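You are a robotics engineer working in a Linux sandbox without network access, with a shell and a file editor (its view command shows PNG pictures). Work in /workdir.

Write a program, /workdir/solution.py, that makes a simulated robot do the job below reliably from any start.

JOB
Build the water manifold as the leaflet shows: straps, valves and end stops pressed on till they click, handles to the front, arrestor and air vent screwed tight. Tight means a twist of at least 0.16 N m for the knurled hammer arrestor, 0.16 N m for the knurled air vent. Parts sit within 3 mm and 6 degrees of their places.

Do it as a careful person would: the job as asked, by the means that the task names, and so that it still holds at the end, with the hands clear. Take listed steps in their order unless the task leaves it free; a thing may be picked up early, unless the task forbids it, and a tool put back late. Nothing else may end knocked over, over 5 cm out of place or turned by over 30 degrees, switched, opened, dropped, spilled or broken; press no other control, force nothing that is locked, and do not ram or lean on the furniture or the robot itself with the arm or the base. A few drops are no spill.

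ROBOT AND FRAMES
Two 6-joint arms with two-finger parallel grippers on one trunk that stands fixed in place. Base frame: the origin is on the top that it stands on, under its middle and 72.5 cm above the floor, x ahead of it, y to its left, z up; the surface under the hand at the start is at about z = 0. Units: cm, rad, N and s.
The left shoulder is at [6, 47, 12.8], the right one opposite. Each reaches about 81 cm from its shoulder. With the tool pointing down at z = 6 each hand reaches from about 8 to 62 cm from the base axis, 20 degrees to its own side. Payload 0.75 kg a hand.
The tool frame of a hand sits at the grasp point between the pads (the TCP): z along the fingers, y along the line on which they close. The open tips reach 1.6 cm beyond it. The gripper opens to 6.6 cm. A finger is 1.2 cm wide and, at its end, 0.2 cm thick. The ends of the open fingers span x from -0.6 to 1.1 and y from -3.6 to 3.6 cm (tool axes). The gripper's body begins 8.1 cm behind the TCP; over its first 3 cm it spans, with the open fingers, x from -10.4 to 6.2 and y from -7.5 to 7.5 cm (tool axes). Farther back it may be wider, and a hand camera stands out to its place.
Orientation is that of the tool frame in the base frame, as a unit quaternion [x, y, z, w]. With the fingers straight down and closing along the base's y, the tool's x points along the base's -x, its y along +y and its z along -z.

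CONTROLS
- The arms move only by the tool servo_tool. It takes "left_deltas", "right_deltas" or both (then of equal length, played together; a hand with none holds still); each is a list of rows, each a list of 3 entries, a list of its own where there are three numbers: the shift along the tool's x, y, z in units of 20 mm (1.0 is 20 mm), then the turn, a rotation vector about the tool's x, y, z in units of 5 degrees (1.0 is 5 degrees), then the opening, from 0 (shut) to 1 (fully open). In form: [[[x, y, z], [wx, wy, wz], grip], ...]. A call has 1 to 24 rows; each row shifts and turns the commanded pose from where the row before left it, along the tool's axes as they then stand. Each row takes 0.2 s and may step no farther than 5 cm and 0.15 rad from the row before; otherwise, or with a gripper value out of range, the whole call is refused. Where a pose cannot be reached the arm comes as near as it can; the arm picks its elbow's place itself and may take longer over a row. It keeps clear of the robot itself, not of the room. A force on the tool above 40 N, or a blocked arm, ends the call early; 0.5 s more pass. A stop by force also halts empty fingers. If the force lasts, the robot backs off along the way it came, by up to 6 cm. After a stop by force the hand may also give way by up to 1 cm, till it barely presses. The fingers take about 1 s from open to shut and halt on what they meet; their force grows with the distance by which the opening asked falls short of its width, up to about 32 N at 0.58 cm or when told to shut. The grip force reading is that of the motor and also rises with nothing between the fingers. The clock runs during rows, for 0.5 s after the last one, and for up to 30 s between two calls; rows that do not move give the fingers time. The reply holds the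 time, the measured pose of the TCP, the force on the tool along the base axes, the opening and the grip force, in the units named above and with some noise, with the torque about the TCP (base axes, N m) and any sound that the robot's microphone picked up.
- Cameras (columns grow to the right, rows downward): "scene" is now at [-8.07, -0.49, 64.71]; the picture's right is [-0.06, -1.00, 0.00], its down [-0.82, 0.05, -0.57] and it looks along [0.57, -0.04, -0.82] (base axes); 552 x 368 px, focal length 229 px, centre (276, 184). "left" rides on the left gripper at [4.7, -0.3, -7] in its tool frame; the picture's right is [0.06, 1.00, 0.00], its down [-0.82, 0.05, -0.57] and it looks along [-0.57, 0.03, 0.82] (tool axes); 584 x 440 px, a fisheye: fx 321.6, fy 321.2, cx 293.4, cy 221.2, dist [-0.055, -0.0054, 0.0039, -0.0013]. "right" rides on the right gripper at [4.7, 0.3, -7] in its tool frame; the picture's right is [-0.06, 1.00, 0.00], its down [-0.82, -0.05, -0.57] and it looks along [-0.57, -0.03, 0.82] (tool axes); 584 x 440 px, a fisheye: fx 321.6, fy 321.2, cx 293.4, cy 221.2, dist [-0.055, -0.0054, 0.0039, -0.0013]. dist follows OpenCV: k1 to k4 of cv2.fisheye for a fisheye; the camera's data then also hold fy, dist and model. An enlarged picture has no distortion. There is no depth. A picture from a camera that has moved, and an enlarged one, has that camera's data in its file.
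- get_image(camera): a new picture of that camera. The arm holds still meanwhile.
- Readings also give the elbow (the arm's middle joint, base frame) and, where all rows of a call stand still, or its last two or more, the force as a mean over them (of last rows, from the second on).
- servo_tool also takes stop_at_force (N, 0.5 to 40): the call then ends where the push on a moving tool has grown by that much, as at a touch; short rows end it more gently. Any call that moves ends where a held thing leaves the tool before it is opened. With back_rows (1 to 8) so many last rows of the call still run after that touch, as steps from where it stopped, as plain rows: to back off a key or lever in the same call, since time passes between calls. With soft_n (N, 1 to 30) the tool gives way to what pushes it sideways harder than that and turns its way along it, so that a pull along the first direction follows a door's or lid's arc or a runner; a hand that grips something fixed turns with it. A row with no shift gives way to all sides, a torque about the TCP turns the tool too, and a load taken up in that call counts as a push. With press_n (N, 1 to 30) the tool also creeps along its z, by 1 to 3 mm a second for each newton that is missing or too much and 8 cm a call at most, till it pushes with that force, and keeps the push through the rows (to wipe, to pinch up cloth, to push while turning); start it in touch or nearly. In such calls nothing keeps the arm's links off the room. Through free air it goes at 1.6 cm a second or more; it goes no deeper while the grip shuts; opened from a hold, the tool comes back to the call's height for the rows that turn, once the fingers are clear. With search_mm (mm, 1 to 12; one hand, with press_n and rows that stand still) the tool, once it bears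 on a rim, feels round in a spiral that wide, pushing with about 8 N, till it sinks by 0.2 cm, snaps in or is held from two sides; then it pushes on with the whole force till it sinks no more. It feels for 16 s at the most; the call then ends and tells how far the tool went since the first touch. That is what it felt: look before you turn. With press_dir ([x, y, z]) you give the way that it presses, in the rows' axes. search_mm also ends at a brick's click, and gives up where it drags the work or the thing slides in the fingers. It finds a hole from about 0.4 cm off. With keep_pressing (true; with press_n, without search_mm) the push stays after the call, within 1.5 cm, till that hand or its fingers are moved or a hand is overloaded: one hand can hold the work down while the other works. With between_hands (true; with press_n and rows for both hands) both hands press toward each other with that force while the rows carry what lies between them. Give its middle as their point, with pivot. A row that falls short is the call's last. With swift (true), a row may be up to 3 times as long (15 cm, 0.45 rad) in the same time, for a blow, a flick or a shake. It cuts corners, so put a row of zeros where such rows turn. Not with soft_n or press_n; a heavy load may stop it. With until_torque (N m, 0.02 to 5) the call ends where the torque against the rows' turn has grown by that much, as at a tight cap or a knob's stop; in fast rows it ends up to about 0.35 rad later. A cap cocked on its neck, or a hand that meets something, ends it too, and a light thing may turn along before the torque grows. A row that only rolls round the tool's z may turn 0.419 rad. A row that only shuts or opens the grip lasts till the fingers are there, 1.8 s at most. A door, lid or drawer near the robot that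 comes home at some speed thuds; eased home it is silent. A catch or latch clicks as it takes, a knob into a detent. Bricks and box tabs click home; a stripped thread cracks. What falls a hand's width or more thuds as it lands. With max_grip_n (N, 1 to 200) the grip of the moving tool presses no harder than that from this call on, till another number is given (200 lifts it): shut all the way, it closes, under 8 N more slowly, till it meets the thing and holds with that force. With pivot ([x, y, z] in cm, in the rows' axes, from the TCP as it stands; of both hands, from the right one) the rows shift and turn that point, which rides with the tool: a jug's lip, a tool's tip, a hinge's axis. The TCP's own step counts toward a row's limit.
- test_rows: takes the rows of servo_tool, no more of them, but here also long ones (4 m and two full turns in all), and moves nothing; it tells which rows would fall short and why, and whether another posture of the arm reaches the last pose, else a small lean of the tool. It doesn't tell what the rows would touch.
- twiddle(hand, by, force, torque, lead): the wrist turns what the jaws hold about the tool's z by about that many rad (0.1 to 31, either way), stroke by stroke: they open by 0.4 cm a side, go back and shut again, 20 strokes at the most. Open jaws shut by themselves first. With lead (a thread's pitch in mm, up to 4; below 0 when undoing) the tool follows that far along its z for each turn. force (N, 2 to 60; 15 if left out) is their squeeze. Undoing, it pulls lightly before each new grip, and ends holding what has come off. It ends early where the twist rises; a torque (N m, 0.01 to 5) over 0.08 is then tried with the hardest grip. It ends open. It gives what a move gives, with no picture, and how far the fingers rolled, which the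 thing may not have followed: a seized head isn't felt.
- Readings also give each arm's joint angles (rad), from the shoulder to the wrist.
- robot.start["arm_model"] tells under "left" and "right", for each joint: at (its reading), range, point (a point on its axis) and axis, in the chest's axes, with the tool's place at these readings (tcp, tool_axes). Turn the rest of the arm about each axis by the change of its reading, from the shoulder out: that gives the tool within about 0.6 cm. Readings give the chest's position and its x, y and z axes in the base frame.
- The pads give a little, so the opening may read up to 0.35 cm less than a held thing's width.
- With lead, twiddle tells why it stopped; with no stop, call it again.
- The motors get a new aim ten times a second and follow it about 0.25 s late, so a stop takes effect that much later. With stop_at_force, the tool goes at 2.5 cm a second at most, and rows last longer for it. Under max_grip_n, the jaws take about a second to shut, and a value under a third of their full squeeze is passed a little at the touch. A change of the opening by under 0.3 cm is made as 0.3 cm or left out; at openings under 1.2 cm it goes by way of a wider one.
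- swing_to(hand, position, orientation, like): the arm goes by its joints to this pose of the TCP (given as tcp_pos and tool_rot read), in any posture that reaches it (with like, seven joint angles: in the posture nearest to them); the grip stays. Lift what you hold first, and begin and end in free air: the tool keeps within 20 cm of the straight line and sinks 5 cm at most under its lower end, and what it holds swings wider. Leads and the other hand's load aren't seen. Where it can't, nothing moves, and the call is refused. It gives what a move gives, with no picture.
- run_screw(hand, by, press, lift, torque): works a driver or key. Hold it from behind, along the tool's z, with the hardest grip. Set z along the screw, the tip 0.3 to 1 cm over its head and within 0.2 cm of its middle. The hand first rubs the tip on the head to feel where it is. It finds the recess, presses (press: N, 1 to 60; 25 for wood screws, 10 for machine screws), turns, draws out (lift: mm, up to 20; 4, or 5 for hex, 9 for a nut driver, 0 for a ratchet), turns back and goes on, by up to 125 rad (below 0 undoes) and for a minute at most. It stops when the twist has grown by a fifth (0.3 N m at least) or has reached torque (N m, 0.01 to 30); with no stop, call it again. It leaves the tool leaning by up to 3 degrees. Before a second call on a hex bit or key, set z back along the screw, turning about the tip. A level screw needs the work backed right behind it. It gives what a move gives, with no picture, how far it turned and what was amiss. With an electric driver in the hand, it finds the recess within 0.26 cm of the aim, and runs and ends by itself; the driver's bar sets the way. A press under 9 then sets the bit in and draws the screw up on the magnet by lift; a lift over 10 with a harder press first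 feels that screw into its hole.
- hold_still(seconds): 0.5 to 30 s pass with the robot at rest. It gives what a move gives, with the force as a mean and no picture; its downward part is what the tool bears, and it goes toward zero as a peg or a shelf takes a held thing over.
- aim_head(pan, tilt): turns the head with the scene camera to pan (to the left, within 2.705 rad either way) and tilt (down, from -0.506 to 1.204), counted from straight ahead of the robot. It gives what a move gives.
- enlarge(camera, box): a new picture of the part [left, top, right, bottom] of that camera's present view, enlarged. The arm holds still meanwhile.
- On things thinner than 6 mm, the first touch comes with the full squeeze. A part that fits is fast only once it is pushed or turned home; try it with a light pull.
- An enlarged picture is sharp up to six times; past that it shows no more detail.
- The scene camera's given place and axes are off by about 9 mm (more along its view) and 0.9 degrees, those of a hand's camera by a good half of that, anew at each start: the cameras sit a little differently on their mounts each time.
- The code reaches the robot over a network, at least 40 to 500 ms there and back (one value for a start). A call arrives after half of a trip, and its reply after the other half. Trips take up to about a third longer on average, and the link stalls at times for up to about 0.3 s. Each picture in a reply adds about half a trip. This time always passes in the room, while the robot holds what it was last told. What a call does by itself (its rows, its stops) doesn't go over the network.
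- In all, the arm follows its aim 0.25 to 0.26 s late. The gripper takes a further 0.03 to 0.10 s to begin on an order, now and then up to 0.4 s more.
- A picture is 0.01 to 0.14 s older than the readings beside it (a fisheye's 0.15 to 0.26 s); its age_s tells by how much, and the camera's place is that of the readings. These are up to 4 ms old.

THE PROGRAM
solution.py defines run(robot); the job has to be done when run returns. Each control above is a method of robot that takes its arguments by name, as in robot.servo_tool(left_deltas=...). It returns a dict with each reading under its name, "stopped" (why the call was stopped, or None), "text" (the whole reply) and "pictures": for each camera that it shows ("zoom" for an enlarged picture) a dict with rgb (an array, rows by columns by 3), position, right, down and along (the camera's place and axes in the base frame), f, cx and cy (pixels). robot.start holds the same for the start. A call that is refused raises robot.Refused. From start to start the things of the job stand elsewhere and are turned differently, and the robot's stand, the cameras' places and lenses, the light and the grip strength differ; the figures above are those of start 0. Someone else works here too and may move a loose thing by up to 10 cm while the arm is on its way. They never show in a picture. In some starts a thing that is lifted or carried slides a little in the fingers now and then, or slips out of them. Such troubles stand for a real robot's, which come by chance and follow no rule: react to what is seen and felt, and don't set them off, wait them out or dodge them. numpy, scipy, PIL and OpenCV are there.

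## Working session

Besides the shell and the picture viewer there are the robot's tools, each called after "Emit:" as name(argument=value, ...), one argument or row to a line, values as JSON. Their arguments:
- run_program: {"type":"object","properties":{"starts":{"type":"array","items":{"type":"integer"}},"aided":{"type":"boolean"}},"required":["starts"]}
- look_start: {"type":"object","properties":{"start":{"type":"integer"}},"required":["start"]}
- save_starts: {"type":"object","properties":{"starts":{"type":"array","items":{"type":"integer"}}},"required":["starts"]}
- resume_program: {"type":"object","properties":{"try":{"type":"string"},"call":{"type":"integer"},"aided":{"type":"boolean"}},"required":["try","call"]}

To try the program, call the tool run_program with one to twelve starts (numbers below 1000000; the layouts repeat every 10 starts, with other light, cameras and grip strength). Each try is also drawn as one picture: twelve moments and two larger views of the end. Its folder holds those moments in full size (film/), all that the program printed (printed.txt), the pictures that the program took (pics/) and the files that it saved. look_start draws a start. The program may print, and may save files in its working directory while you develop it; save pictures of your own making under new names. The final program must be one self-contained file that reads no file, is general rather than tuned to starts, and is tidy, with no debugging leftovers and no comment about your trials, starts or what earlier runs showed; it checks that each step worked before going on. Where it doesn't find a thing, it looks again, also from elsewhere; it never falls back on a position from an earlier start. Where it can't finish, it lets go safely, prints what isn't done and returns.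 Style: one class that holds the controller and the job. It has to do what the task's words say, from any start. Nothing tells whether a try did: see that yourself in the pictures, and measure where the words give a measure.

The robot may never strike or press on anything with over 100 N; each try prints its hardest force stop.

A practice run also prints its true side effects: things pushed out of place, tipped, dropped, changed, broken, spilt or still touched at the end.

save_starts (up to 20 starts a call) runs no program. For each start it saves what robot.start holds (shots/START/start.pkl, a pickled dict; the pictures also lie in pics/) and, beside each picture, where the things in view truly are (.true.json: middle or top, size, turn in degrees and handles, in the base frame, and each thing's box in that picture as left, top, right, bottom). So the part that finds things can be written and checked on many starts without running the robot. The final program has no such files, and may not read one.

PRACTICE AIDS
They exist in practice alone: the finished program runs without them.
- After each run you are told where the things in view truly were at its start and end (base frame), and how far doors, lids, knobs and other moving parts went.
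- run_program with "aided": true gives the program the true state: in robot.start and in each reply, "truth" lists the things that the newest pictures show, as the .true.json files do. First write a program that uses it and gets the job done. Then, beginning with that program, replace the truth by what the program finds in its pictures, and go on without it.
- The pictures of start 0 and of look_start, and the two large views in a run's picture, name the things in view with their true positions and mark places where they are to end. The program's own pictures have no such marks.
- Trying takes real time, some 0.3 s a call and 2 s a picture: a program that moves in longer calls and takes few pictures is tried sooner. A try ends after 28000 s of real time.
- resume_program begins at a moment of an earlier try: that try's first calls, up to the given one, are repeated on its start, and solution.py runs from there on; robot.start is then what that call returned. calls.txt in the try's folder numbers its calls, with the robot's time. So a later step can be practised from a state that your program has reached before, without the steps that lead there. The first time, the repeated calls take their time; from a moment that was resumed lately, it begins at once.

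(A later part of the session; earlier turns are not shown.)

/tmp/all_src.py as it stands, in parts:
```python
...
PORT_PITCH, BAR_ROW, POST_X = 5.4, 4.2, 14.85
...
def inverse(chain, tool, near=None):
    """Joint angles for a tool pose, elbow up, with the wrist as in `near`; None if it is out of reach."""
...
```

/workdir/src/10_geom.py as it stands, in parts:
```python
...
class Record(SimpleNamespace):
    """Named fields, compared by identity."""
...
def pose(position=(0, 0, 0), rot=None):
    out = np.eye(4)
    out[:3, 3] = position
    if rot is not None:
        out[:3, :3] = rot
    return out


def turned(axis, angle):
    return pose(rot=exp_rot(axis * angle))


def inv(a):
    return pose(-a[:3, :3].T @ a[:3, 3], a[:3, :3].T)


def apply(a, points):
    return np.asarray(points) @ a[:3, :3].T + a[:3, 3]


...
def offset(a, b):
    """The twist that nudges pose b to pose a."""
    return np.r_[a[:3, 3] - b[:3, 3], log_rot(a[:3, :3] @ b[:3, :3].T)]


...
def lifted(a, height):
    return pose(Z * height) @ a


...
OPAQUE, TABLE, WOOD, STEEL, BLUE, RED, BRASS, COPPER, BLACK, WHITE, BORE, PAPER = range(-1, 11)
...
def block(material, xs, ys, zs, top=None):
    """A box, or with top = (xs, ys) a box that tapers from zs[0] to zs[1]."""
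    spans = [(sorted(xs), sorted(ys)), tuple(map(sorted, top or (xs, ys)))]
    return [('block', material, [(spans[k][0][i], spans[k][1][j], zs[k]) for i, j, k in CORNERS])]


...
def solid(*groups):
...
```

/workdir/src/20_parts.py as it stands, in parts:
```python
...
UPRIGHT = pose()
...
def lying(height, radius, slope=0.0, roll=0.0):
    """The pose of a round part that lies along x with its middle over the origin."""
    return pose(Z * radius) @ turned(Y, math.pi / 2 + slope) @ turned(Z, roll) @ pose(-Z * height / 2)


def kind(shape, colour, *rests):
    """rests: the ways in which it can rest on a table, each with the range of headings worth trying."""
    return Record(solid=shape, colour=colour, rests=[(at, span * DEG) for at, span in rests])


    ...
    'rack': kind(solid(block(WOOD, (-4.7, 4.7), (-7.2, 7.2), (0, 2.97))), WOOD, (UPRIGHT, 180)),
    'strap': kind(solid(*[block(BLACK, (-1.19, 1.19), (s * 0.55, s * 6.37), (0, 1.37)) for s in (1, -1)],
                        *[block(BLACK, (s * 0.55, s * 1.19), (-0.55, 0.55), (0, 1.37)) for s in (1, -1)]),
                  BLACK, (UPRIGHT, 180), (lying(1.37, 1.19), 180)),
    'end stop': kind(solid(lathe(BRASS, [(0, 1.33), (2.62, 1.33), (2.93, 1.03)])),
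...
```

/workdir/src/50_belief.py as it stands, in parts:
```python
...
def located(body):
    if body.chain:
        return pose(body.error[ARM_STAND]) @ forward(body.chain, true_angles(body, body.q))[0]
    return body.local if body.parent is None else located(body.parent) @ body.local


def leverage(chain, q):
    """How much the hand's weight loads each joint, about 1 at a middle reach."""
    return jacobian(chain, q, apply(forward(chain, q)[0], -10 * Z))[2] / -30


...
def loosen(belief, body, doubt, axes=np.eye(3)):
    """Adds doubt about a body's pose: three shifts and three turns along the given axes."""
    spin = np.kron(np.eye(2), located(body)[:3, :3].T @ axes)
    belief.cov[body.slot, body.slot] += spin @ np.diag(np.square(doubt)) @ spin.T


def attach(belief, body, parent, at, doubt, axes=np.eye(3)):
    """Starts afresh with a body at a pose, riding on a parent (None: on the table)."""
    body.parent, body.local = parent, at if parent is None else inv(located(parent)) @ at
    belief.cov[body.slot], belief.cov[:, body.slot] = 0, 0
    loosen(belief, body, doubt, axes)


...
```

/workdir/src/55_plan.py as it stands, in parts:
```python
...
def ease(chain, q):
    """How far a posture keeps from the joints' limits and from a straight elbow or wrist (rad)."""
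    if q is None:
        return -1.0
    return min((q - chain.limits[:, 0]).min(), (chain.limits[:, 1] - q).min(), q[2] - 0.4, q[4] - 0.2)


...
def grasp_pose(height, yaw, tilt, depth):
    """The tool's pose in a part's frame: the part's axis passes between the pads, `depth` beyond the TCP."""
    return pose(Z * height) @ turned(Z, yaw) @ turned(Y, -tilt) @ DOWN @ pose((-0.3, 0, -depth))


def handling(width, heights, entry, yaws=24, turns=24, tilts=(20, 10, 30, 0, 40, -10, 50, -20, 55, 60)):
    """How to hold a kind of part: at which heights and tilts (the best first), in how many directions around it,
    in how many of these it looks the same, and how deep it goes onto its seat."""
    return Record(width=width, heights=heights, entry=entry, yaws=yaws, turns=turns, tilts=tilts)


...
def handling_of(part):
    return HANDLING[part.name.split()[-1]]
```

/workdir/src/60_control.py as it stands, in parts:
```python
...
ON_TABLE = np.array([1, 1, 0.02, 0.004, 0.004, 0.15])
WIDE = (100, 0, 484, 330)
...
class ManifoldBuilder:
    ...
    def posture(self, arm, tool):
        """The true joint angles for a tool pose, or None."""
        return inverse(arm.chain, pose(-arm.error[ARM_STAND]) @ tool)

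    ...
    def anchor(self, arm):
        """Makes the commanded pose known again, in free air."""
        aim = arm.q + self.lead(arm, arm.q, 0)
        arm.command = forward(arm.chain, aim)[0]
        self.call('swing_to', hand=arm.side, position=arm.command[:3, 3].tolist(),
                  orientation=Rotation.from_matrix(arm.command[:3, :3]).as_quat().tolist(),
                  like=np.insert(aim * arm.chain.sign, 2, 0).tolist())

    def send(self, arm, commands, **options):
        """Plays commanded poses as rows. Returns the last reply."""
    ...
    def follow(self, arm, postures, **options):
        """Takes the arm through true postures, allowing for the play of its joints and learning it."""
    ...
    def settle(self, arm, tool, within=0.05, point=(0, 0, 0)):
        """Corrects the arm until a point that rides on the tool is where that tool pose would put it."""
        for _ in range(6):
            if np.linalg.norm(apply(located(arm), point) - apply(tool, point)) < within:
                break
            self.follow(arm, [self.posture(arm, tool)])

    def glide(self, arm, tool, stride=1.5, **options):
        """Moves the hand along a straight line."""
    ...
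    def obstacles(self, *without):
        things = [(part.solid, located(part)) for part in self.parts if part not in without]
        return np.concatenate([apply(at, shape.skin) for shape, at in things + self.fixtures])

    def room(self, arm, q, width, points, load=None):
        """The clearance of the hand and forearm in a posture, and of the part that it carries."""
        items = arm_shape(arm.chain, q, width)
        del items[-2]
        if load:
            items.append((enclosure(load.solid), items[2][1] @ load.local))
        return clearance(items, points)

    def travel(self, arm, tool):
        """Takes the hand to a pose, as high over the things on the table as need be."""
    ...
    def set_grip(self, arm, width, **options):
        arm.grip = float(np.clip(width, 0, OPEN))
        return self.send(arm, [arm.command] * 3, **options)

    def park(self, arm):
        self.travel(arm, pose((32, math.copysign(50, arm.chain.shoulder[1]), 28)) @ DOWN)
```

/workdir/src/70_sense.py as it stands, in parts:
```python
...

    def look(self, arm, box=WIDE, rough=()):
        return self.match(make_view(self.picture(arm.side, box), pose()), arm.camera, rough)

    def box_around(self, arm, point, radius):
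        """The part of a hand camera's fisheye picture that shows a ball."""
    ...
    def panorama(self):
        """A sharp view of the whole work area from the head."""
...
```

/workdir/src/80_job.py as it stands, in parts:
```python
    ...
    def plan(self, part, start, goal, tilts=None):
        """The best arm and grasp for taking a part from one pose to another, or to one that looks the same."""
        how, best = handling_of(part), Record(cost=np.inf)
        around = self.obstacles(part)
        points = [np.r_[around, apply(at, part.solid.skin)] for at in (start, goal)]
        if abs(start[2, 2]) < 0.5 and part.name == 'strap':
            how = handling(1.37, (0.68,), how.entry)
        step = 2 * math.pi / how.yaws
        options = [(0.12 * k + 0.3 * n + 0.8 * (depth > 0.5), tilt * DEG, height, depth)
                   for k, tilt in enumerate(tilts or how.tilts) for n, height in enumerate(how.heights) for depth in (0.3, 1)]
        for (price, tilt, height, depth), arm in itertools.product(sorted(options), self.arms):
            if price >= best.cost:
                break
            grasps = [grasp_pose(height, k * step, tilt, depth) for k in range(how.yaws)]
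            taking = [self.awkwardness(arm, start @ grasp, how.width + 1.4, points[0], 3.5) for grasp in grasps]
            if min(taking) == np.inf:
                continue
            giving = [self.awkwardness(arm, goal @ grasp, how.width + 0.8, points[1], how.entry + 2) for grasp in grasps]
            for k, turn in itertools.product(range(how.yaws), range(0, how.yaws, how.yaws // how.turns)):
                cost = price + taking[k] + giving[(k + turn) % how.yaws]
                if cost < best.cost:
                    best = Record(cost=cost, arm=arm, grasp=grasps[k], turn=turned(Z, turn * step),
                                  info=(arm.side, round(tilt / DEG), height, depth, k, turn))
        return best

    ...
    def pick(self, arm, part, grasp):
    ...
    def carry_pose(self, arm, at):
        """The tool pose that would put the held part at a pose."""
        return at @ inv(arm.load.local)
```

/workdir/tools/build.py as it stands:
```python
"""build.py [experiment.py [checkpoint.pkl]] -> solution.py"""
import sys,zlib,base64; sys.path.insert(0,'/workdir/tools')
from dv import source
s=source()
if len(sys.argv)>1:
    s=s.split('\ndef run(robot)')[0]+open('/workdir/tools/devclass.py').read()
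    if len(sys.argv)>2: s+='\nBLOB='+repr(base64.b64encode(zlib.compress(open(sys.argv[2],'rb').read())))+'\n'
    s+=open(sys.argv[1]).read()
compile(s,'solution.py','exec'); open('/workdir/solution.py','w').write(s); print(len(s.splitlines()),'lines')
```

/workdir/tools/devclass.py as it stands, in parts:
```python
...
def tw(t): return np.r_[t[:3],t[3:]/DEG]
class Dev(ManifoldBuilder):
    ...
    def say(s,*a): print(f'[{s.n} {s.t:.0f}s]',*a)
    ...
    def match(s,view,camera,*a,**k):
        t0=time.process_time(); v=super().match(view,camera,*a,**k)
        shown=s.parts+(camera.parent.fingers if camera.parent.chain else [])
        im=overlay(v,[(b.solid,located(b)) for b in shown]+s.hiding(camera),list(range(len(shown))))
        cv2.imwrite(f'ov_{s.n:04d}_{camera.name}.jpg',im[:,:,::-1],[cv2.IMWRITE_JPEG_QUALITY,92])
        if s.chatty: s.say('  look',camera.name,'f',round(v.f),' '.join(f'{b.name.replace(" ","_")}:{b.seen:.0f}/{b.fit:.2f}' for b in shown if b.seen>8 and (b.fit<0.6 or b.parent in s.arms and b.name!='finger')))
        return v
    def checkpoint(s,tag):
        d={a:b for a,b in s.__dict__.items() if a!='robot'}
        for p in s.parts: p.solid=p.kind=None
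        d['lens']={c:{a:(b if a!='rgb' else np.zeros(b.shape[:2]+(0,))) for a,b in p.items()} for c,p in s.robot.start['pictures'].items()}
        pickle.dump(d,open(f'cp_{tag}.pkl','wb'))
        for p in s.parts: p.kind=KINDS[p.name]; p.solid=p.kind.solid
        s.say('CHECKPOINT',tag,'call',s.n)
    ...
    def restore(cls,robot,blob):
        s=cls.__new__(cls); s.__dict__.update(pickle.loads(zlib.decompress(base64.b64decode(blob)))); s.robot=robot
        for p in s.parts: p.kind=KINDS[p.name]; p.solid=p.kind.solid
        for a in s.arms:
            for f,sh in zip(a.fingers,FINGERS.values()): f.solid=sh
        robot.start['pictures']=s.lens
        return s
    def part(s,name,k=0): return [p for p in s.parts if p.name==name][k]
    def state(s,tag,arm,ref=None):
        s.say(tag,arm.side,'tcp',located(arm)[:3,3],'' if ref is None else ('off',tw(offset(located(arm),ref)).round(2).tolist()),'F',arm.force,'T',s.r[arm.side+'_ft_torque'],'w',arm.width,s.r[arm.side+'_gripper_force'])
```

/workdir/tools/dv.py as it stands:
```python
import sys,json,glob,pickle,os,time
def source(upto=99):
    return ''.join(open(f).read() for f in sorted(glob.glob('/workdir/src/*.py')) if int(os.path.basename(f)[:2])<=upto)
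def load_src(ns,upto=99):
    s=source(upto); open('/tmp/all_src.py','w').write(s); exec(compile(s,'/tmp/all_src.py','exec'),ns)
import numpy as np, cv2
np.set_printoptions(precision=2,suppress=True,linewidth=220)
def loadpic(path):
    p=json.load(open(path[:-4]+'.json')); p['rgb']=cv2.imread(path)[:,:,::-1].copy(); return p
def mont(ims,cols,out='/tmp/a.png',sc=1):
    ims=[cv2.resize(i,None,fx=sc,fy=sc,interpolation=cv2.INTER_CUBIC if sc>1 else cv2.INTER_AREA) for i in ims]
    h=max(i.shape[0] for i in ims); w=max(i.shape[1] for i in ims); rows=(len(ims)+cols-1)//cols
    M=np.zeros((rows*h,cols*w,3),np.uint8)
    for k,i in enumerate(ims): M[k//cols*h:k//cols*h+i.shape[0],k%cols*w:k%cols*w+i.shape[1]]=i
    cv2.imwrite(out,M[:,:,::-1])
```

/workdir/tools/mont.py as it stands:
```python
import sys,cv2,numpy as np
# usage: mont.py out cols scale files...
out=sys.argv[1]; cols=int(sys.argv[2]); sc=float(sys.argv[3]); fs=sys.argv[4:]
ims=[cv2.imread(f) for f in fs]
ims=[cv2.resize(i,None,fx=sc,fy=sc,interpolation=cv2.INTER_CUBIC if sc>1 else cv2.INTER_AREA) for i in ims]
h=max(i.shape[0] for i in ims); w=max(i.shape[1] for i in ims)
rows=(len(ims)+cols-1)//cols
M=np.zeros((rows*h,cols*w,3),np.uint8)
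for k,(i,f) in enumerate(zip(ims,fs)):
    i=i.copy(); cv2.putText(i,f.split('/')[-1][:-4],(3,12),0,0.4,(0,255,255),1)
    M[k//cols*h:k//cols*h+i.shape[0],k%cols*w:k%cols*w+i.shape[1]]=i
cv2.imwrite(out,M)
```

```bash
cd /workdir/runs/012_start0 && ls && python3 ../../tools/mont.py /tmp/a.png 3 0.9 ov_0022_left.jpg ov_0024_left.jpg ov_0028_left.jpg ov_0030_left.jpg ov_0032_left.jpg ov_0037_left.jpg
```

```text
calls.txt
cp_low.pkl
cp_ready.pkl
film
film.png
ov_0010_scene.jpg
ov_0012_left.jpg
ov_0014_left.jpg
ov_0017_right.jpg
ov_0019_right.jpg
ov_0022_left.jpg
ov_0024_left.jpg
ov_0028_left.jpg
ov_0030_left.jpg
ov_0032_left.jpg
ov_0037_left.jpg
ov_0042_scene.jpg
pics
printed.txt
solution.py
```

View /tmp/a.png

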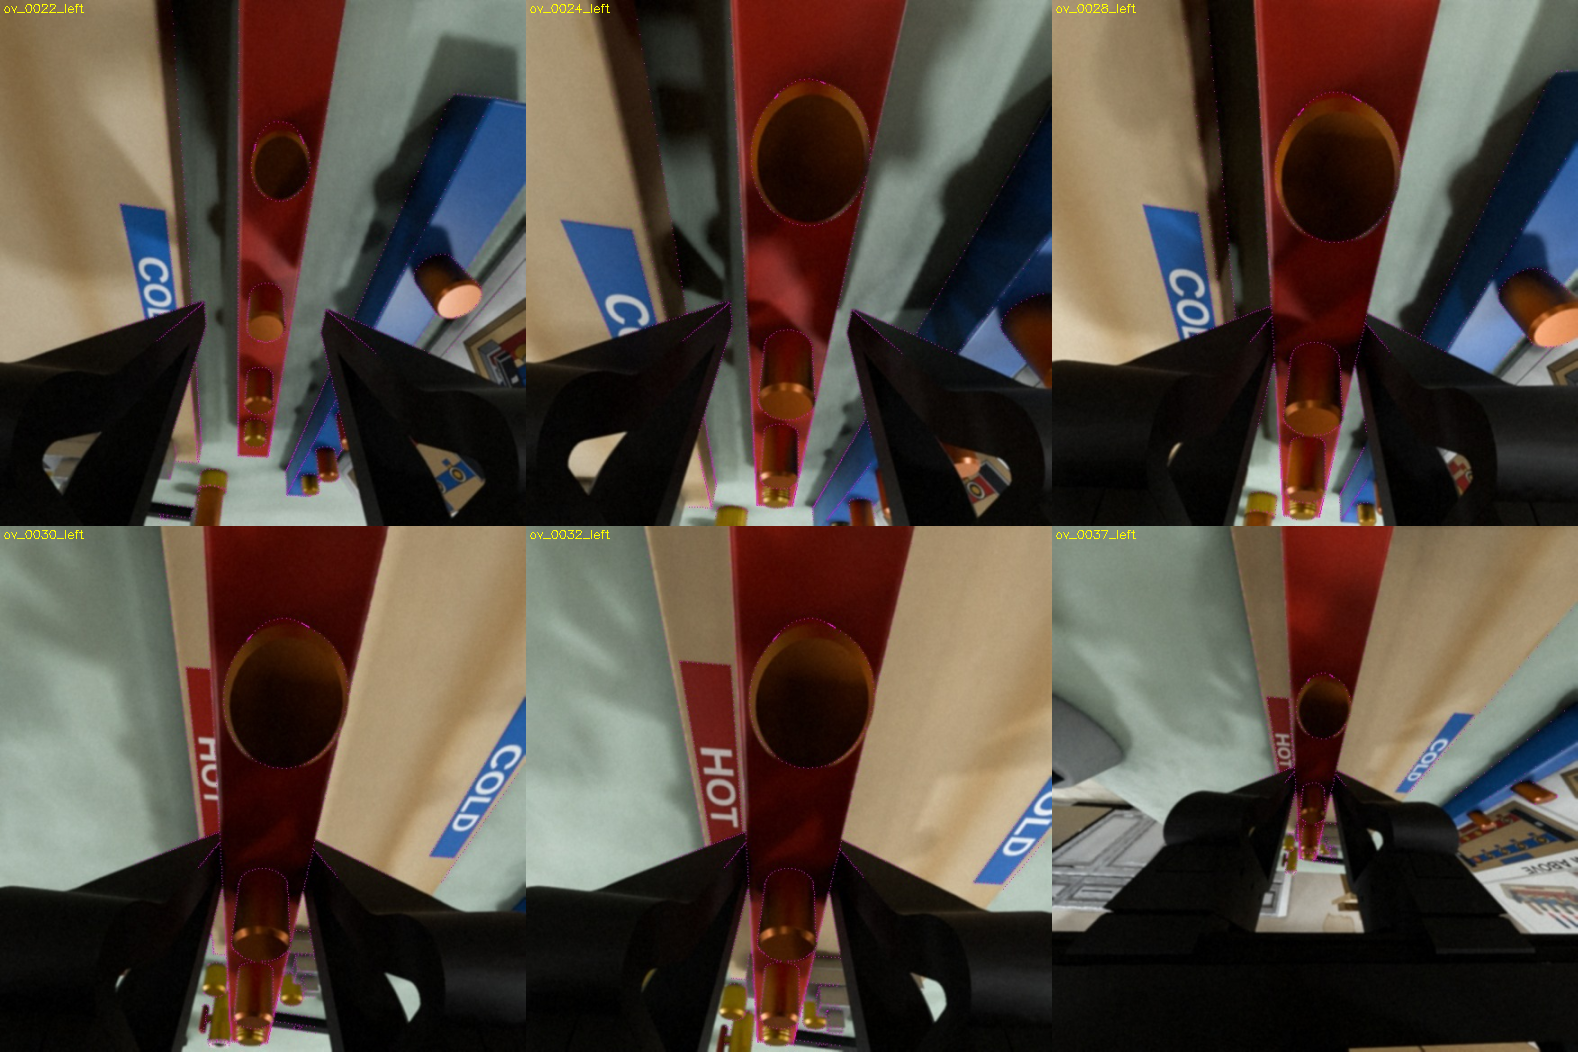

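```bash
cd /workdir && python3 - <<'E'
p='tools/devclass.py'; s=open(p).read()
s=s.replace("    def checkpoint(s,tag):","""    def send(s,arm,commands,**k):
        q0=arm.q.copy(); c0=arm.command; r=super().send(arm,commands,**k)
        with open('moves.pkl','ab') as f: pickle.dump(dict(n=s.n,side=arm.side,q0=q0,q=arm.q,qc=[inverse(arm.chain,c) for c in [c0]+list(commands)],opt=k,load=arm.load.name if arm.load else None,stopped=r['stopped'],F=arm.force,lev=leverage(arm.chain,arm.q)),f)
        return r
    def checkpoint(s,tag):""")
open(p,'w').write(s)
E
cat > exp/e3.py <<'E'
def run(robot):
    s=Dev.restore(robot,BLOB); s.chatty=True
    board=s.part('board'); bar=s.part('red bar'); arm=bar.parent
    seat=pose((0,-BAR_ROW,2.8))
    goal=lambda h: s.carry_pose(arm,lifted(located(board)@seat,h))
    for h in (1.4,1.1,0.8,0.5,0.2,0):
        s.follow(arm,[s.posture(arm,goal(h))]); s.state(f'h{h}',arm,goal(0))
    d=located(arm)[:3,:3].T@-Z
    r=s.send(arm,[arm.command]*6,press_n=6,press_dir=d.tolist()); s.state('press',arm,goal(0)); print(r['text'])
    s.look(arm); s.state('looked',arm,goal(0))
    s.match(s.panorama(),s.scene); s.state('scene',arm,goal(0))
    s.checkpoint('in')
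E
python3 tools/build.py exp/e3.py runs/012_start0/cp_low.pkl
```

```text
1320 lines
```

Emit:
resume_program(
  try="012_start0",
  call=42,
  aided=true,
)

```text
start 0: the program ran to its end; ended at 88 s after 13 calls; force stops 0; side effects: manifold hot is still touched; picture: runs/013_start0/film.png
truly, at the start (base frame, cm): blue manifold bar middle [51.1, -7.0, 2.4], turned -90.0 degrees; blue pex pipe middle [43.0, 32.7, 4.9], turned -90.0 degrees; blue pex pipe middle [48.0, 32.7, 4.9], turned -90.0 degrees; blue pex pipe middle [53.0, 32.8, 4.9], turned -90.0 degrees; blue pex pipe middle [43.0, 27.7, 4.9], turned -90.0 degrees; red manifold bar middle [44.5, 1.5, 2.4], turned -87.0 degrees; red pex pipe middle [48.0, 27.7, 4.9], turned -90.0 degrees; red pex pipe middle [53.0, 27.8, 4.9], turned -90.0 degrees; blue shut-off valve middle [19.9, 21.1, 3.1], turned -82.0 degrees; blue shut-off valve middle [25.6, 27.8, 3.1], turned -75.0 degrees; blue shut-off valve middle [16.6, 26.7, 3.1], turned -68.0 degrees; blue shut-off valve middle [32.9, 25.1, 3.1], turned -98.0 degrees; knurled hammer arrestor middle [41.7, -25.2, 5.4], turned -74.0 degrees; red shut-off valve middle [17.1, -17.0, 3.1], turned -81.0 degrees; red shut-off valve middle [23.1, -31.4, 3.1], turned -83.0 degrees; brass end stop middle [23.3, -24.1, 1.5], turned -93.0 degrees
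truly, at the end (base frame, cm): blue manifold bar middle [51.1, -7.0, 2.4], turned -90.0 degrees; blue pex pipe middle [43.0, 32.7, 4.9], turned -90.0 degrees; blue pex pipe middle [48.0, 32.7, 4.9], turned -90.0 degrees; blue pex pipe middle [53.0, 32.8, 4.9], turned -90.0 degrees; red manifold bar middle [27.8, -0.1, 5.4], turned -90.0 degrees; red pex pipe middle [48.0, 27.7, 4.9], turned -90.0 degrees; red pex pipe middle [53.0, 27.8, 4.9], turned -90.0 degrees; blue shut-off valve middle [19.9, 21.1, 3.1], turned -82.0 degrees; blue shut-off valve middle [25.6, 27.8, 3.1], turned -75.0 degrees; blue shut-off valve middle [16.6, 26.7, 3.1], turned -68.0 degrees; blue shut-off valve middle [32.9, 25.1, 3.1], turned -98.0 degrees; knurled hammer arrestor middle [41.7, -25.2, 5.4], turned -74.0 degrees; red shut-off valve middle [17.1, -17.0, 3.1], turned -81.0 degrees; red shut-off valve middle [23.1, -31.4, 3.1], turned -83.0 degrees; brass end stop middle [23.3, -24.1, 1.5], turned -93.0 degrees; brass end stop middle [32.1, -25.7, 1.5], turned -99.0 degrees
[43 81s] h1.4 left tcp [27.56 -0.83  6.4 ] ('off', [0.06, -0.07, 1.59, -0.04, -0.04, -0.01]) F [ 1.5 -3.4 -2.7] T [0.08, 0.03, -0.02] w 2.55 32.5
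[44 82s] h1.1 left tcp [27.48 -0.69  5.83] ('off', [-0.02, 0.08, 1.02, -0.1, -0.11, -0.05]) F [-0.6 -0.6 -1. ] T [0.07, -0.03, 0.08] w 2.55 31.9
[45 82s] h0.8 left tcp [27.47 -0.71  5.41] ('off', [-0.03, 0.05, 0.61, 0.33, 0.22, -0.01]) F [-2.1  5.1 -3.7] T [-0.02, -0.06, 0.02] w 2.55 32.1
[46 83s] h0.5 left tcp [27.52 -0.79  5.35] ('off', [0.02, -0.03, 0.55, 0.19, 0.14, 0.01]) F [ 2.5 -6.  -4.8] T [0.05, 0.02, -0.01] w 2.55 31.8
[47 84s] h0.2 left tcp [27.51 -0.78  4.97] ('off', [0.01, -0.02, 0.17, -0.33, -0.07, 0.07]) F [ 1.3 -3.3 -4.7] T [-0.03, 0.03, 0.04] w 2.55 32.0
[48 85s] h0 left tcp [27.54 -0.77  4.97] ('off', [0.04, -0.0, 0.17, -0.25, -0.15, -0.03]) F [-2.   5.3 -2.6] T [-0.24, -0.08, 0.08] w 2.55 32.0
[49 86s] press left tcp [27.52 -0.79  4.93] ('off', [0.02, -0.02, 0.13, -0.2, -0.01, 0.01]) F [-4.9  9.3  6.7] T [-0.01, -0.07, 0.05] w 2.55 31.4
t: 86.5
left_tcp_pos: [28.08, 0.14, 4.59]
left_tool_rot: [0.718, 0.694, -0.038, 0.046]
left_wrist_force: [-4.9, 9.3, 6.7]
left_mean force: [-3.61, 6.81, 4.12]
left_ft_torque: [-0.01, -0.07, 0.05]
left_width: 2.55
left_gripper_force: 31.4
left_joint angles: [1.114, 0.578, 0.0, 1.342, 0.049, 1.112, -0.511]
left_elbow: [15.41, 27.81, 34.71]
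right_tcp_pos: [33.28, -50.21, 28.08]
right_tool_rot: [0.021, 1.0, -0.007, 0.004]
right_wrist_force: [-1.4, 0.1, 0.1]
right_mean force: [-0.64, 0.29, -0.39]
right_ft_torque: [-0.01, -0.01, -0.02]
right_width: 3.59
right_gripper_force: 0.1
right_joint angles: [-0.106, -0.272, 0.0, 1.684, -0.014, 1.723, -0.068]
right_elbow: [3.69, -46.71, 43.28]
left joints allow a turn about the tool's z of: [2.443, -3.491]
chest position: [0.0, -0.0, 12.8]
chest axes: [[1.0, 0.0, 0.0001], [0.0, 1.0, 0.0], [-0.0001, 0.0, 1.0]]
head pan, tilt: [-0.002, 1.051]
[50 86s]   look left f 310 red_bar:391/0.76
[50 86s] looked left tcp [27.51 -0.8   4.89] ('off', [0.01, -0.03, 0.08, -0.16, 0.04, 0.04]) F [-4.9  9.3  6.7] T [-0.01, -0.07, 0.05] w 2.55 31.4
[55 86s]   look scene f 720 red_bar:135/0.82
[55 86s] scene left tcp [27.51 -0.8   4.89] ('off', [0.01, -0.04, 0.08, -0.15, 0.03, 0.02]) F [-4.9  9.3  6.7] T [-0.01, -0.07, 0.05] w 2.55 31.4
[55 86s] CHECKPOINT in call 55
```

```bash
cd /workdir && tail -3 runs/013_start0/calls.txt && cat > exp/e4.py <<'E'
def release(s,arm):
    part=arm.load; how=handling_of(part)
    s.set_grip(arm,how.width+0.9); s.state('open',arm)
    arm.load=None
def bring(s,part,parent,seat,tilts=None):
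    P=s.plan(part,located(part),located(parent)@seat,tilts); s.say(part.name,P.cost,P.info); arm=P.arm; how=handling_of(part)
    other=s.arms[arm is s.left]
    if abs(located(other)[1,3])<45: s.park(other)
    s.pick(arm,part,P.grasp); s.state('lifted',arm); print('   in hand',tw(offset(inv(part.local),P.grasp)))
    seat=seat@P.turn
    goal=lambda h: s.carry_pose(arm,lifted(located(parent)@seat,h))
    s.travel(arm,goal(how.entry+3)); s.look(arm); s.state('hover',arm,goal(how.entry+3))
    s.glide(arm,goal(how.entry+0.6)); s.look(arm); s.state('low',arm,goal(how.entry+0.6))
    s.settle(arm,goal(how.entry+0.4),0.06,apply(part.local,(0,0,0))); s.state('settled',arm,goal(0))
    return arm,goal,seat
def press(s,arm,goal,n,rows=8,**k):
    d=located(arm)[:3,:3].T@-Z
    r=s.send(arm,[arm.command]*rows,press_n=n,press_dir=d.tolist(),**k); s.state(f'press{n}',arm,goal(0))
def leave(s,arm,parent):
    part=arm.load; release(s,arm)
    attach(s.belief,part,parent,located(part),(0.1,0.1,0.1,0.01,0.01,0.01))
    s.glide(arm,located(arm)@pose(-Z*5)); s.anchor(arm); s.look(arm); print('   on parent',tw(offset(part.local,pose())))
def run(robot):
    s=Dev.restore(robot,BLOB); s.chatty=True
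    board=s.part('board'); bar=s.part('red bar'); arm=bar.parent
    leave(s,arm,board)
    arm,goal,_=bring(s,s.part('blue bar'),board,pose((0,BAR_ROW,2.9)))
    s.glide(arm,goal(0.1),0.25); s.state('down',arm,goal(0))
    press(s,arm,goal,6)
    leave(s,arm,board)
    s.checkpoint('bars')
    arm,goal,_=bring(s,s.part('strap'),board,pose((POST_X,0,5.5)))
    s.look(arm,s.box_around(arm,located(arm.load)[:3,3],4)); s.state('zoom',arm,goal(0))
    s.checkpoint('strap')
E
python3 tools/build.py exp/e4.py runs/013_start0/cp_in.pkl
```

```text
53 87.3 s enlarge
54 87.4 s enlarge
55 87.6 s enlarge
1342 lines
```

Emit:
resume_program(
  try="013_start0",
  call=55,
  aided=true,
)

```text
start 0: the program crashed; ended at 125 s after 28 calls; force stops 0; side effects: none; picture: runs/014_start0/film.png
truly, at the start (base frame, cm): blue manifold bar middle [51.1, -7.0, 2.4], turned -90.0 degrees; blue pex pipe middle [43.0, 32.7, 4.9], turned -90.0 degrees; blue pex pipe middle [48.0, 32.7, 4.9], turned -90.0 degrees; blue pex pipe middle [53.0, 32.8, 4.9], turned -90.0 degrees; blue pex pipe middle [43.0, 27.7, 4.9], turned -90.0 degrees; red manifold bar middle [44.5, 1.5, 2.4], turned -87.0 degrees; red pex pipe middle [48.0, 27.7, 4.9], turned -90.0 degrees; red pex pipe middle [53.0, 27.8, 4.9], turned -90.0 degrees; blue shut-off valve middle [19.9, 21.1, 3.1], turned -82.0 degrees; blue shut-off valve middle [25.6, 27.8, 3.1], turned -75.0 degrees; blue shut-off valve middle [16.6, 26.7, 3.1], turned -68.0 degrees; blue shut-off valve middle [32.9, 25.1, 3.1], turned -98.0 degrees; knurled hammer arrestor middle [41.7, -25.2, 5.4], turned -74.0 degrees; red shut-off valve middle [17.1, -17.0, 3.1], turned -81.0 degrees; red shut-off valve middle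 [23.1, -31.4, 3.1], turned -83.0 degrees; brass end stop middle [23.3, -24.1, 1.5], turned -93.0 degrees
truly, at the end (base frame, cm): blue manifold bar middle [36.1, 0.3, 6.0], turned -90.0 degrees; blue pex pipe middle [43.0, 32.7, 4.9], turned -90.0 degrees; blue pex pipe middle [48.0, 32.7, 4.9], turned -90.0 degrees; blue pex pipe middle [53.0, 32.8, 4.9], turned -90.0 degrees; blue pex pipe middle [43.0, 27.7, 4.9], turned -90.0 degrees; red manifold bar middle [27.8, -0.1, 5.4], turned -90.0 degrees; red pex pipe middle [48.0, 27.7, 4.9], turned -90.0 degrees; red pex pipe middle [53.0, 27.8, 4.9], turned -90.0 degrees; blue shut-off valve middle [19.9, 21.1, 3.1], turned -82.0 degrees; blue shut-off valve middle [25.6, 27.8, 3.1], turned -75.0 degrees; blue shut-off valve middle [16.6, 26.7, 3.1], turned -68.0 degrees; blue shut-off valve middle [32.9, 25.1, 3.1], turned -98.0 degrees; knurled hammer arrestor middle [41.7, -25.2, 5.4], turned -74.0 degrees; red shut-off valve middle [17.1, -17.0, 3.1], turned -81.0 degrees; red shut-off valve middle [23.1, -31.4, 3.1], turned -83.0 degrees; brass end stop middle [23.3, -24.1, 1.5], turned -93.0 degrees
[56 89s] open left tcp [27.68 -0.98  4.75]  F [-1.   1.7  0.6] T [0.0, -0.01, -0.01] w 3.46 0.1
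[59 92s]   look left f 310 
   on parent [ 0.08 -4.16  2.85  0.71 -0.18 -0.03]
[59 92s] blue bar 1.2428816738867392 ('right', 10, 2.1, 0.3, 1, 0)
[62 102s]   look right f 310 
[64 104s]   look right f 310 
[69 109s]   look right f 310 blue_bar:352/0.70
[69 109s] lifted right tcp [50.84 -7.45  5.75]  F [ 2.   1.8 -1.7] T [-0.04, -0.02, 0.07] w 2.55 32.5
   in hand [-0.12 -0.    0.   -0.11 -0.64  0.15]
[71 112s]   look right f 310 blue_bar:332/0.47
[71 112s] hover right tcp [35.91 -0.22  8.38] ('off', [-0.13, -0.01, -1.25, -1.02, 0.37, 0.0]) F [ 4.6  6.3 -3.3] T [0.01, 0.01, 0.05] w 2.55 31.9
[73 113s]   look right f 310 blue_bar:317/0.48
[73 113s] low right tcp [36.25 -0.41  7.3 ] ('off', [0.21, -0.21, 0.06, -0.12, -0.09, -0.17]) F [ 3.3  5.9 -2.7] T [-0.01, 0.0, -0.05] w 2.55 31.7
[77 117s] settled right tcp [36.09 -0.18  7.01] ('off', [0.05, 0.02, 1.57, -0.04, 0.07, 0.2]) F [ 2.7  2.8 -5.2] T [-0.04, 0.02, -0.08] w 2.55 32.1
[78 119s] down right tcp [36.04  0.06  6.57] ('off', [-0.0, 0.27, 1.13, 0.9, -0.4, 0.08]) F [2.2 3.2 5.4] T [-0.36, 0.12, 0.02] w 2.55 32.1
[79 121s] press6 right tcp [36.04  0.06  6.57] ('off', [-0.0, 0.27, 1.13, 0.95, -0.43, 0.07]) F [0.8 1.5 4.5] T [-0.3, 0.15, 0.01] w 2.55 32.2
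[80 123s] open right tcp [36.09  0.12  6.49]  F [ 2.5  2.4 -0.1] T [-0.04, 0.06, -0.01] w 3.46 0.0
[83 125s]   look right f 310 
   on parent [-0.36  4.14  3.62  0.23  1.71  0.1 ]
[83 125s] CHECKPOINT bars call 83
Traceback (most recent call last):
  File "solution.py", line 1340, in run
    arm,goal,_=bring(s,s.part('strap'),board,pose((POST_X,0,5.5)))
               ~~~~~^^^^^^^^^^^^^^^^^^^^^^^^^^^^^^^^^^^^^^^^^^^^^^
  File "solution.py", line 1314, in bring
    P=s.plan(part,located(part),located(parent)@seat,tilts); s.say(part.name,P.cost,P.info); arm=P.arm; how=handling_of(part)
                                                                                    ^^^^^^
AttributeError: 'Record' object has no attribute 'info'
```

```bash
cd /workdir/runs/014_start0 && python3 ../../tools/mont.py /tmp/a.png 3 0.9 ov_0059_left.jpg ov_0064_right.jpg ov_0069_right.jpg ov_0071_right.jpg ov_0073_right.jpg ov_0083_right.jpg
```

```text
(no output)
```

View /tmp/a.png

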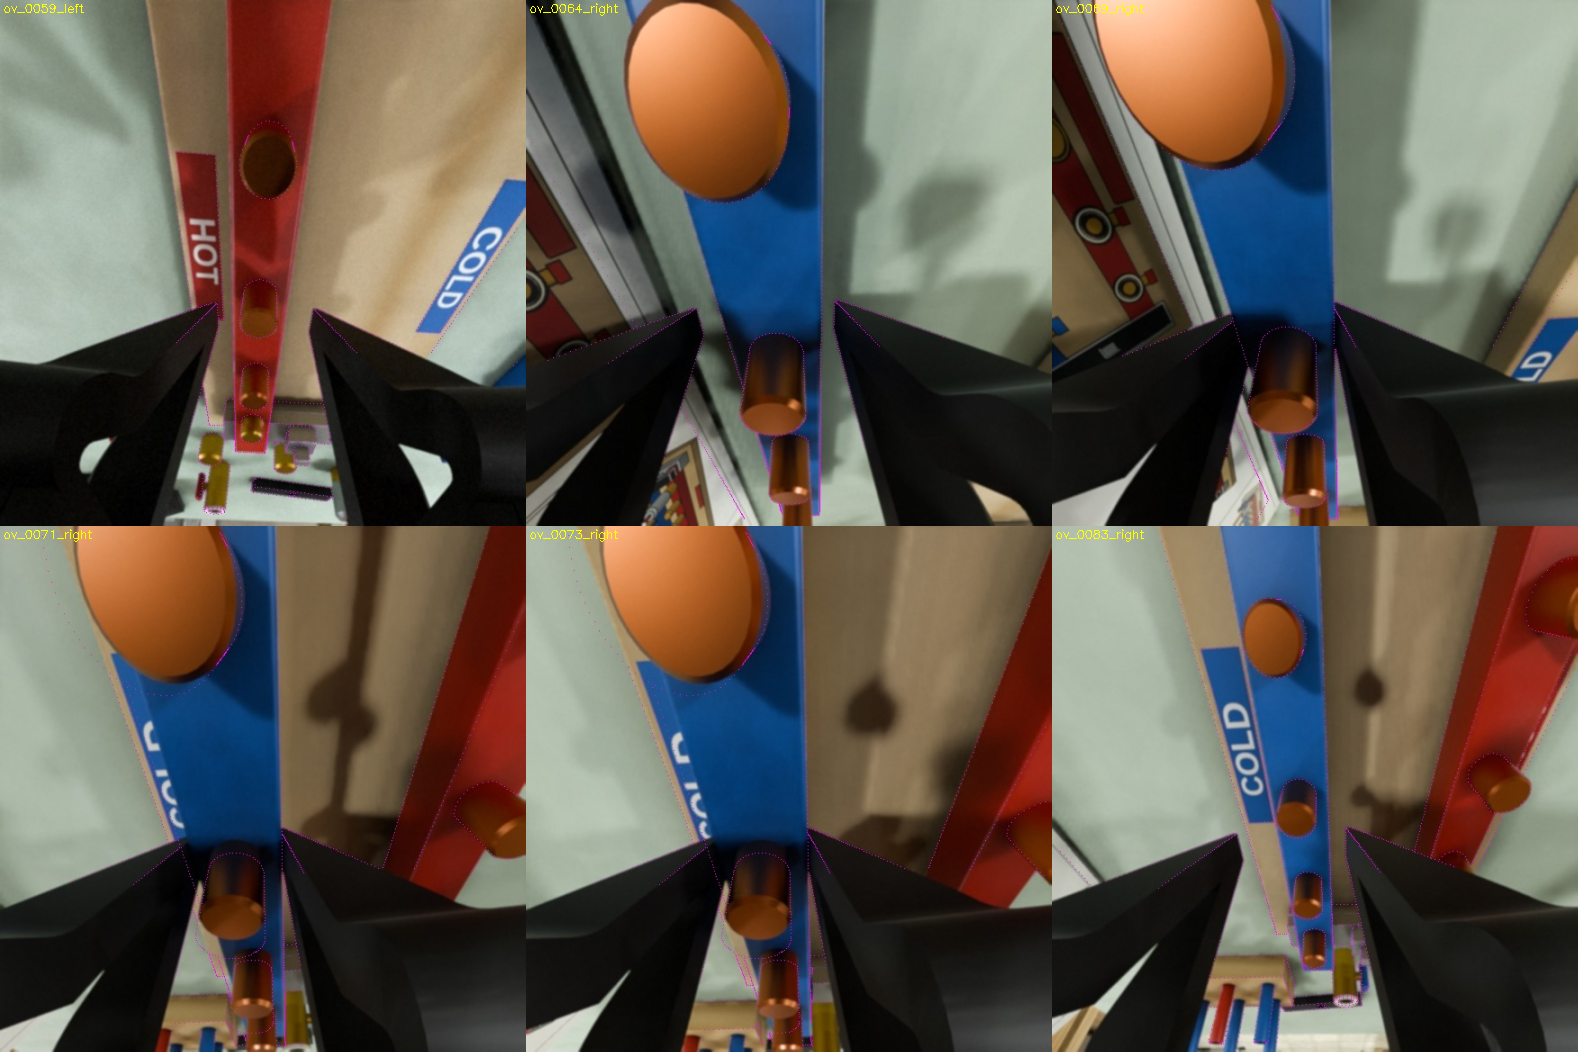

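```bash
cd /workdir && python3 - <<'E'
p='src/20_parts.py'; s=open(p).read()
s=s.replace("""    'strap': kind(solid(*[block(BLACK, (-1.19, 1.19), (s * 0.55, s * 6.37), (0, 1.37)) for s in (1, -1)],
                        *[block(BLACK, (s * 0.55, s * 1.19), (-0.55, 0.55), (0, 1.37)) for s in (1, -1)]),
                  BLACK, (UPRIGHT, 180), (lying(1.37, 1.19), 180)),""","""    'strap': kind(solid(*[block(BLACK, (s * 0.55, s * 6.37), (-1.19, 1.19), (0, 1.37)) for s in (1, -1)],
                        *[block(BLACK, (-0.55, 0.55), (s * 0.55, s * 1.19), (0, 1.37)) for s in (1, -1)]),
                  BLACK, (UPRIGHT, 180)),""")
open(p,'w').write(s)
p='src/80_job.py'; s=open(p).read()
s=s.replace("""        if abs(start[2, 2]) < 0.5 and part.name == 'strap':
            how = handling(1.37, (0.68,), how.entry)
""","")
open(p,'w').write(s)
p='src/70_sense.py'; s=open(p).read()
s=s.replace("""    def look(self, arm, box=WIDE, rough=()):
""","""    def look(self, arm, box=WIDE, rough=()):
        if arm.load:
            loosen(self.belief, arm.load, (0.15, 0.02, 0.15, 0.005, 0.04, 0.01), located(arm)[:3, :3])
""")
open(p,'w').write(s)
E
cat > exp/lib.py <<'E'
def release(s,arm):
    part=arm.load; how=handling_of(part)
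    s.set_grip(arm,how.width+0.9); s.state('open',arm)
    arm.load=None
def bring(s,part,parent,seat,tilts=None):
    P=s.plan(part,located(part),located(parent)@seat,tilts); s.say(part.name,P.cost,P.info); arm=P.arm; how=handling_of(part)
    other=s.arms[arm is s.left]
    if abs(located(other)[1,3])<45: s.park(other)
    s.pick(arm,part,P.grasp); s.state('lifted',arm); print('   in hand',tw(offset(inv(part.local),P.grasp)))
    seat=seat@P.turn
    goal=lambda h: s.carry_pose(arm,lifted(located(parent)@seat,h))
    s.travel(arm,goal(how.entry+3)); s.look(arm); s.state('hover',arm,goal(how.entry+3)); print('   in hand',tw(offset(inv(part.local),P.grasp)))
    s.glide(arm,goal(how.entry+0.6)); s.look(arm); s.state('low',arm,goal(how.entry+0.6))
    s.settle(arm,goal(how.entry+0.4),0.06,apply(part.local,(0,0,0))); s.state('settled',arm,goal(0))
    return arm,goal,seat
def steps(s,arm,goal,hs):
    for h in hs: s.follow(arm,[s.posture(arm,goal(h))]); s.state(f'h{h:.1f}',arm,goal(0))
def press(s,arm,goal,n,rows=8,**k):
    d=located(arm)[:3,:3].T@-Z
    r=s.send(arm,[arm.command]*rows,press_n=n,press_dir=d.tolist(),**k); s.state(f'press{n}',arm,goal(0))
def leave(s,arm,parent):
    part=arm.load; release(s,arm)
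    attach(s.belief,part,parent,located(part),(0.1,0.1,0.1,0.01,0.01,0.01))
    s.glide(arm,located(arm)@pose(-Z*5)); s.anchor(arm); s.look(arm); print('   on parent',tw(offset(part.local,pose())))
E
sed -i "s|    s+=open(sys.argv\[1\]).read()|    s+=open('/workdir/exp/lib.py').read()+open(sys.argv[1]).read()|" tools/build.py
cat > exp/e4.py <<'E'
def run(robot):
    s=Dev.restore(robot,BLOB); s.chatty=True
    for p in s.parts:
        if p.name=='strap': attach(s.belief,p,None,located(p)@turned(Z,math.pi/2),ON_TABLE*0.3)
    board=s.part('board'); bar=s.part('red bar'); arm=bar.parent
    leave(s,arm,board)
    arm,goal,_=bring(s,s.part('blue bar'),board,pose((0,BAR_ROW,2.9)))
    steps(s,arm,goal,(1.2,0.9,0.5,0.1))
    press(s,arm,goal,6)
    leave(s,arm,board)
    s.checkpoint('bars')
    arm,goal,_=bring(s,s.part('strap'),board,pose((POST_X,0,5.5))@turned(Z,math.pi/2))
    s.look(arm,s.box_around(arm,located(arm.load)[:3,3],4)); s.state('zoom',arm,goal(0))
    s.checkpoint('strap')
    steps(s,arm,goal,(1.4,1.1,0.8))
    press(s,arm,goal,8); press(s,arm,goal,25)
    s.look(arm); s.state('looked',arm,goal(0))
    leave(s,arm,board)
    s.checkpoint('strap1')
E
python3 tools/build.py exp/e4.py runs/013_start0/cp_in.pkl
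```

```text
1351 lines
```

Emit:
resume_program(
  try="013_start0",
  call=55,
  aided=true,
)

```text
start 0: the program crashed; ended at 128 s after 33 calls; force stops 0; side effects: none; picture: runs/015_start0/film.png
truly, at the start (base frame, cm): blue manifold bar middle [51.1, -7.0, 2.4], turned -90.0 degrees; blue pex pipe middle [43.0, 32.7, 4.9], turned -90.0 degrees; blue pex pipe middle [48.0, 32.7, 4.9], turned -90.0 degrees; blue pex pipe middle [53.0, 32.8, 4.9], turned -90.0 degrees; blue pex pipe middle [43.0, 27.7, 4.9], turned -90.0 degrees; red manifold bar middle [44.5, 1.5, 2.4], turned -87.0 degrees; red pex pipe middle [48.0, 27.7, 4.9], turned -90.0 degrees; red pex pipe middle [53.0, 27.8, 4.9], turned -90.0 degrees; blue shut-off valve middle [19.9, 21.1, 3.1], turned -82.0 degrees; blue shut-off valve middle [25.6, 27.8, 3.1], turned -75.0 degrees; blue shut-off valve middle [16.6, 26.7, 3.1], turned -68.0 degrees; blue shut-off valve middle [32.9, 25.1, 3.1], turned -98.0 degrees; knurled hammer arrestor middle [41.7, -25.2, 5.4], turned -74.0 degrees; red shut-off valve middle [17.1, -17.0, 3.1], turned -81.0 degrees; red shut-off valve middle [23.1, -31.4, 3.1], turned -83.0 degrees; brass end stop middle [23.3, -24.1, 1.5], turned -93.0 degrees
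truly, at the end (base frame, cm): blue manifold bar middle [36.2, 0.1, 5.4], turned -90.0 degrees; blue pex pipe middle [43.0, 32.7, 4.9], turned -90.0 degrees; blue pex pipe middle [48.0, 32.7, 4.9], turned -90.0 degrees; blue pex pipe middle [53.0, 32.8, 4.9], turned -90.0 degrees; blue pex pipe middle [43.0, 27.7, 4.9], turned -90.0 degrees; red manifold bar middle [27.8, -0.1, 5.4], turned -90.0 degrees; red pex pipe middle [48.0, 27.7, 4.9], turned -90.0 degrees; red pex pipe middle [53.0, 27.8, 4.9], turned -90.0 degrees; blue shut-off valve middle [19.9, 21.1, 3.1], turned -82.0 degrees; blue shut-off valve middle [25.6, 27.8, 3.1], turned -75.0 degrees; blue shut-off valve middle [16.6, 26.7, 3.1], turned -68.0 degrees; blue shut-off valve middle [32.9, 25.1, 3.1], turned -98.0 degrees; knurled hammer arrestor middle [41.7, -25.2, 5.4], turned -74.0 degrees; red shut-off valve middle [17.1, -17.0, 3.1], turned -81.0 degrees; red shut-off valve middle [23.1, -31.4, 3.1], turned -83.0 degrees; brass end stop middle [23.3, -24.1, 1.5], turned -93.0 degrees
109s]   look right f 310 blue_bar:343/0.68
[69 109s] lifted right tcp [50.83 -7.9   4.63]  F [-1.5 -0.8 -4.2] T [0.02, -0.02, 0.05] w 2.55 31.8
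   in hand [ 0.01 -0.   -0.06  0.11 -0.4   0.08]
[71 112s]   look right f 310 blue_bar:318/0.67
[71 112s] hover right tcp [35.67 -0.32  8.08] ('off', [-0.35, 0.08, -1.47, -1.15, 0.8, 0.72]) F [ 3.1  4.5 -2.9] T [0.0, 0.02, -0.02] w 2.55 31.9
   in hand [ 0.01  0.   -0.07  0.07 -0.5  -0.07]
[73 113s]   look right f 310 blue_bar:293/0.67
[73 113s] low right tcp [36.19 -0.59  6.78] ('off', [0.16, -0.2, -0.38, -0.56, 0.63, -0.5]) F [ 3.8  5.9 -2.4] T [-0.01, 0.0, 0.03] w 2.55 32.1
[79 118s] settled right tcp [35.98 -0.33  7.05] ('off', [-0.05, 0.06, 1.69, 0.15, 0.14, -0.16]) F [ 2.9  4.2 -3.5] T [-0.04, 0.0, -0.04] w 2.55 32.0
[80 119s] h1.2 right tcp [36.04 -0.45  6.71] ('off', [0.01, -0.06, 1.35, -0.04, -0.14, 0.11]) F [ 1.6  2.  -2.5] T [0.04, 0.02, -0.04] w 2.55 32.0
[81 120s] h0.9 right tcp [36.1  -0.36  6.57] ('off', [0.08, 0.03, 1.21, 0.36, -0.32, -0.01]) F [ 1.5  1.8 -2.8] T [-0.03, 0.03, -0.01] w 2.55 31.6
[82 121s] h0.5 right tcp [36.04 -0.39  6.18] ('off', [0.02, -0.0, 0.81, 0.51, -0.22, -0.15]) F [ 0.   0.3 -0.5] T [0.19, 0.05, 0.0] w 2.55 31.7
[83 122s] h0.1 right tcp [36.   -0.49  5.37] ('off', [-0.02, -0.1, 0.01, -0.28, -0.02, 0.03]) F [-2.1 -4.3 -3.6] T [0.05, 0.0, -0.06] w 2.55 32.0
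[84 124s] press6 right tcp [36.07 -0.39  5.37] ('off', [0.04, 0.01, 0.01, -0.02, -0.2, 0.01]) F [-4.1 -7.6  3.7] T [0.13, 0.12, 0.03] w 2.55 32.0
[85 125s] open right tcp [36.18 -0.24  5.33]  F [-1.2 -3.1 -0.2] T [-0.04, 0.02, -0.02] w 3.46 0.1
[88 128s]   look right f 310 
   on parent [-0.05  4.23  2.89 -0.07  0.15  0.08]
[88 128s] CHECKPOINT bars call 88
Traceback (most recent call last):
  File "solution.py", line 1344, in run
    arm,goal,_=bring(s,s.part('strap'),board,pose((POST_X,0,5.5))@turned(Z,math.pi/2))
               ~~~~~^^^^^^^^^^^^^^^^^^^^^^^^^^^^^^^^^^^^^^^^^^^^^^^^^^^^^^^^^^^^^^^^^^
  File "solution.py", line 1314, in bring
    P=s.plan(part,located(part),located(parent)@seat,tilts); s.say(part.name,P.cost,P.info); arm=P.arm; how=handling_of(part)
                                                                                    ^^^^^^
AttributeError: 'Record' object has no attribute 'info'
```

```bash
cd /workdir && cat > tools/off.py <<'E'
"""offline access to a checkpoint: from off import *; s=load('runs/../cp_x.pkl')"""
import sys; sys.path.insert(0,'/workdir/tools')
from dv import *
_s=source().split('\ndef run(robot)')[0]+open('/workdir/tools/devclass.py').read(); open('/tmp/all_src.py','w').write(_s)
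exec(compile(_s,'/tmp/all_src.py','exec'),globals())
def load(path):
    return Dev.restore(Record(start={}),base64.b64encode(zlib.compress(open(path,'rb').read())))
def stream(path):
    out=[]
    with open(path,'rb') as f:
        while True:
            try: out.append(pickle.load(f))
            except EOFError: return out
E
cat > /tmp/t1.py <<'E'
import sys; sys.path.insert(0,'/workdir/tools')
from off import *
s=load('runs/015_start0/cp_bars.pkl')
p=s.part('strap'); print(located(p)); board=s.part('board')
goal=located(board)@pose((POST_X,0,5.5))@turned(Z,math.pi/2)
for at in (located(p),goal):
  pts=np.r_[s.obstacles(p),apply(at,p.solid.skin)]
  for arm in s.arms:
    for k in (0,1):
      for d in (0.3,1):
        T=at@grasp_pose(1.5,k*math.pi,0.17,d); q=s.posture(arm,T)
        print(arm.side,k,d,q,ease(arm.chain,q),q is not None and s.room(arm,q,3.8,pts))
E
python3 /tmp/t1.py
```

```text
[[-0.99  0.17  0.   37.12]
 [-0.17 -0.99  0.   38.91]
 [ 0.    0.    1.   -0.  ]
 [ 0.    0.    0.    1.  ]]
left 0 0.3 [-0.22  0.21  2.06 -0.07  1.03  2.8 ] 0.2589078285065356 -0.062260942607419156
left 0 1 [-0.22  0.2   2.05 -0.07  1.06  2.79] 0.25978797216895977 0.45973595015930685
left 1 0.3 [-0.3   0.06  2.28  0.13  0.66 -0.56] 0.4596808722406988 0.26401066445748733
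left 1 1 [-0.3   0.04  2.27  0.12  0.68 -0.56] 0.48421824109889083 0.6353498444243542
right 0 0.3 None -1.0 False
right 0 1 None -1.0 False
right 1 0.3 None -1.0 False
right 1 1 None -1.0 False
left 0 0.3 None -1.0 False
left 0 1 None -1.0 False
left 1 0.3 None -1.0 False
left 1 1 None -1.0 False
right 0 0.3 [ 0.95  0.23  1.81 -0.17  1.01  1.04] 0.8068869152978335 0.34847815943597027
right 0 1 [ 0.95  0.21  1.81 -0.17  1.03  1.04] 0.8270894107766804 0.3472225228804976
right 1 0.3 [ 0.83  0.34  1.64  0.13  1.28 -2.35] 0.7069525124549614 0.35475929702780995
right 1 1 [ 0.83  0.34  1.62  0.13  1.3  -2.35] 0.7079078912376326 0.352403824645684
```

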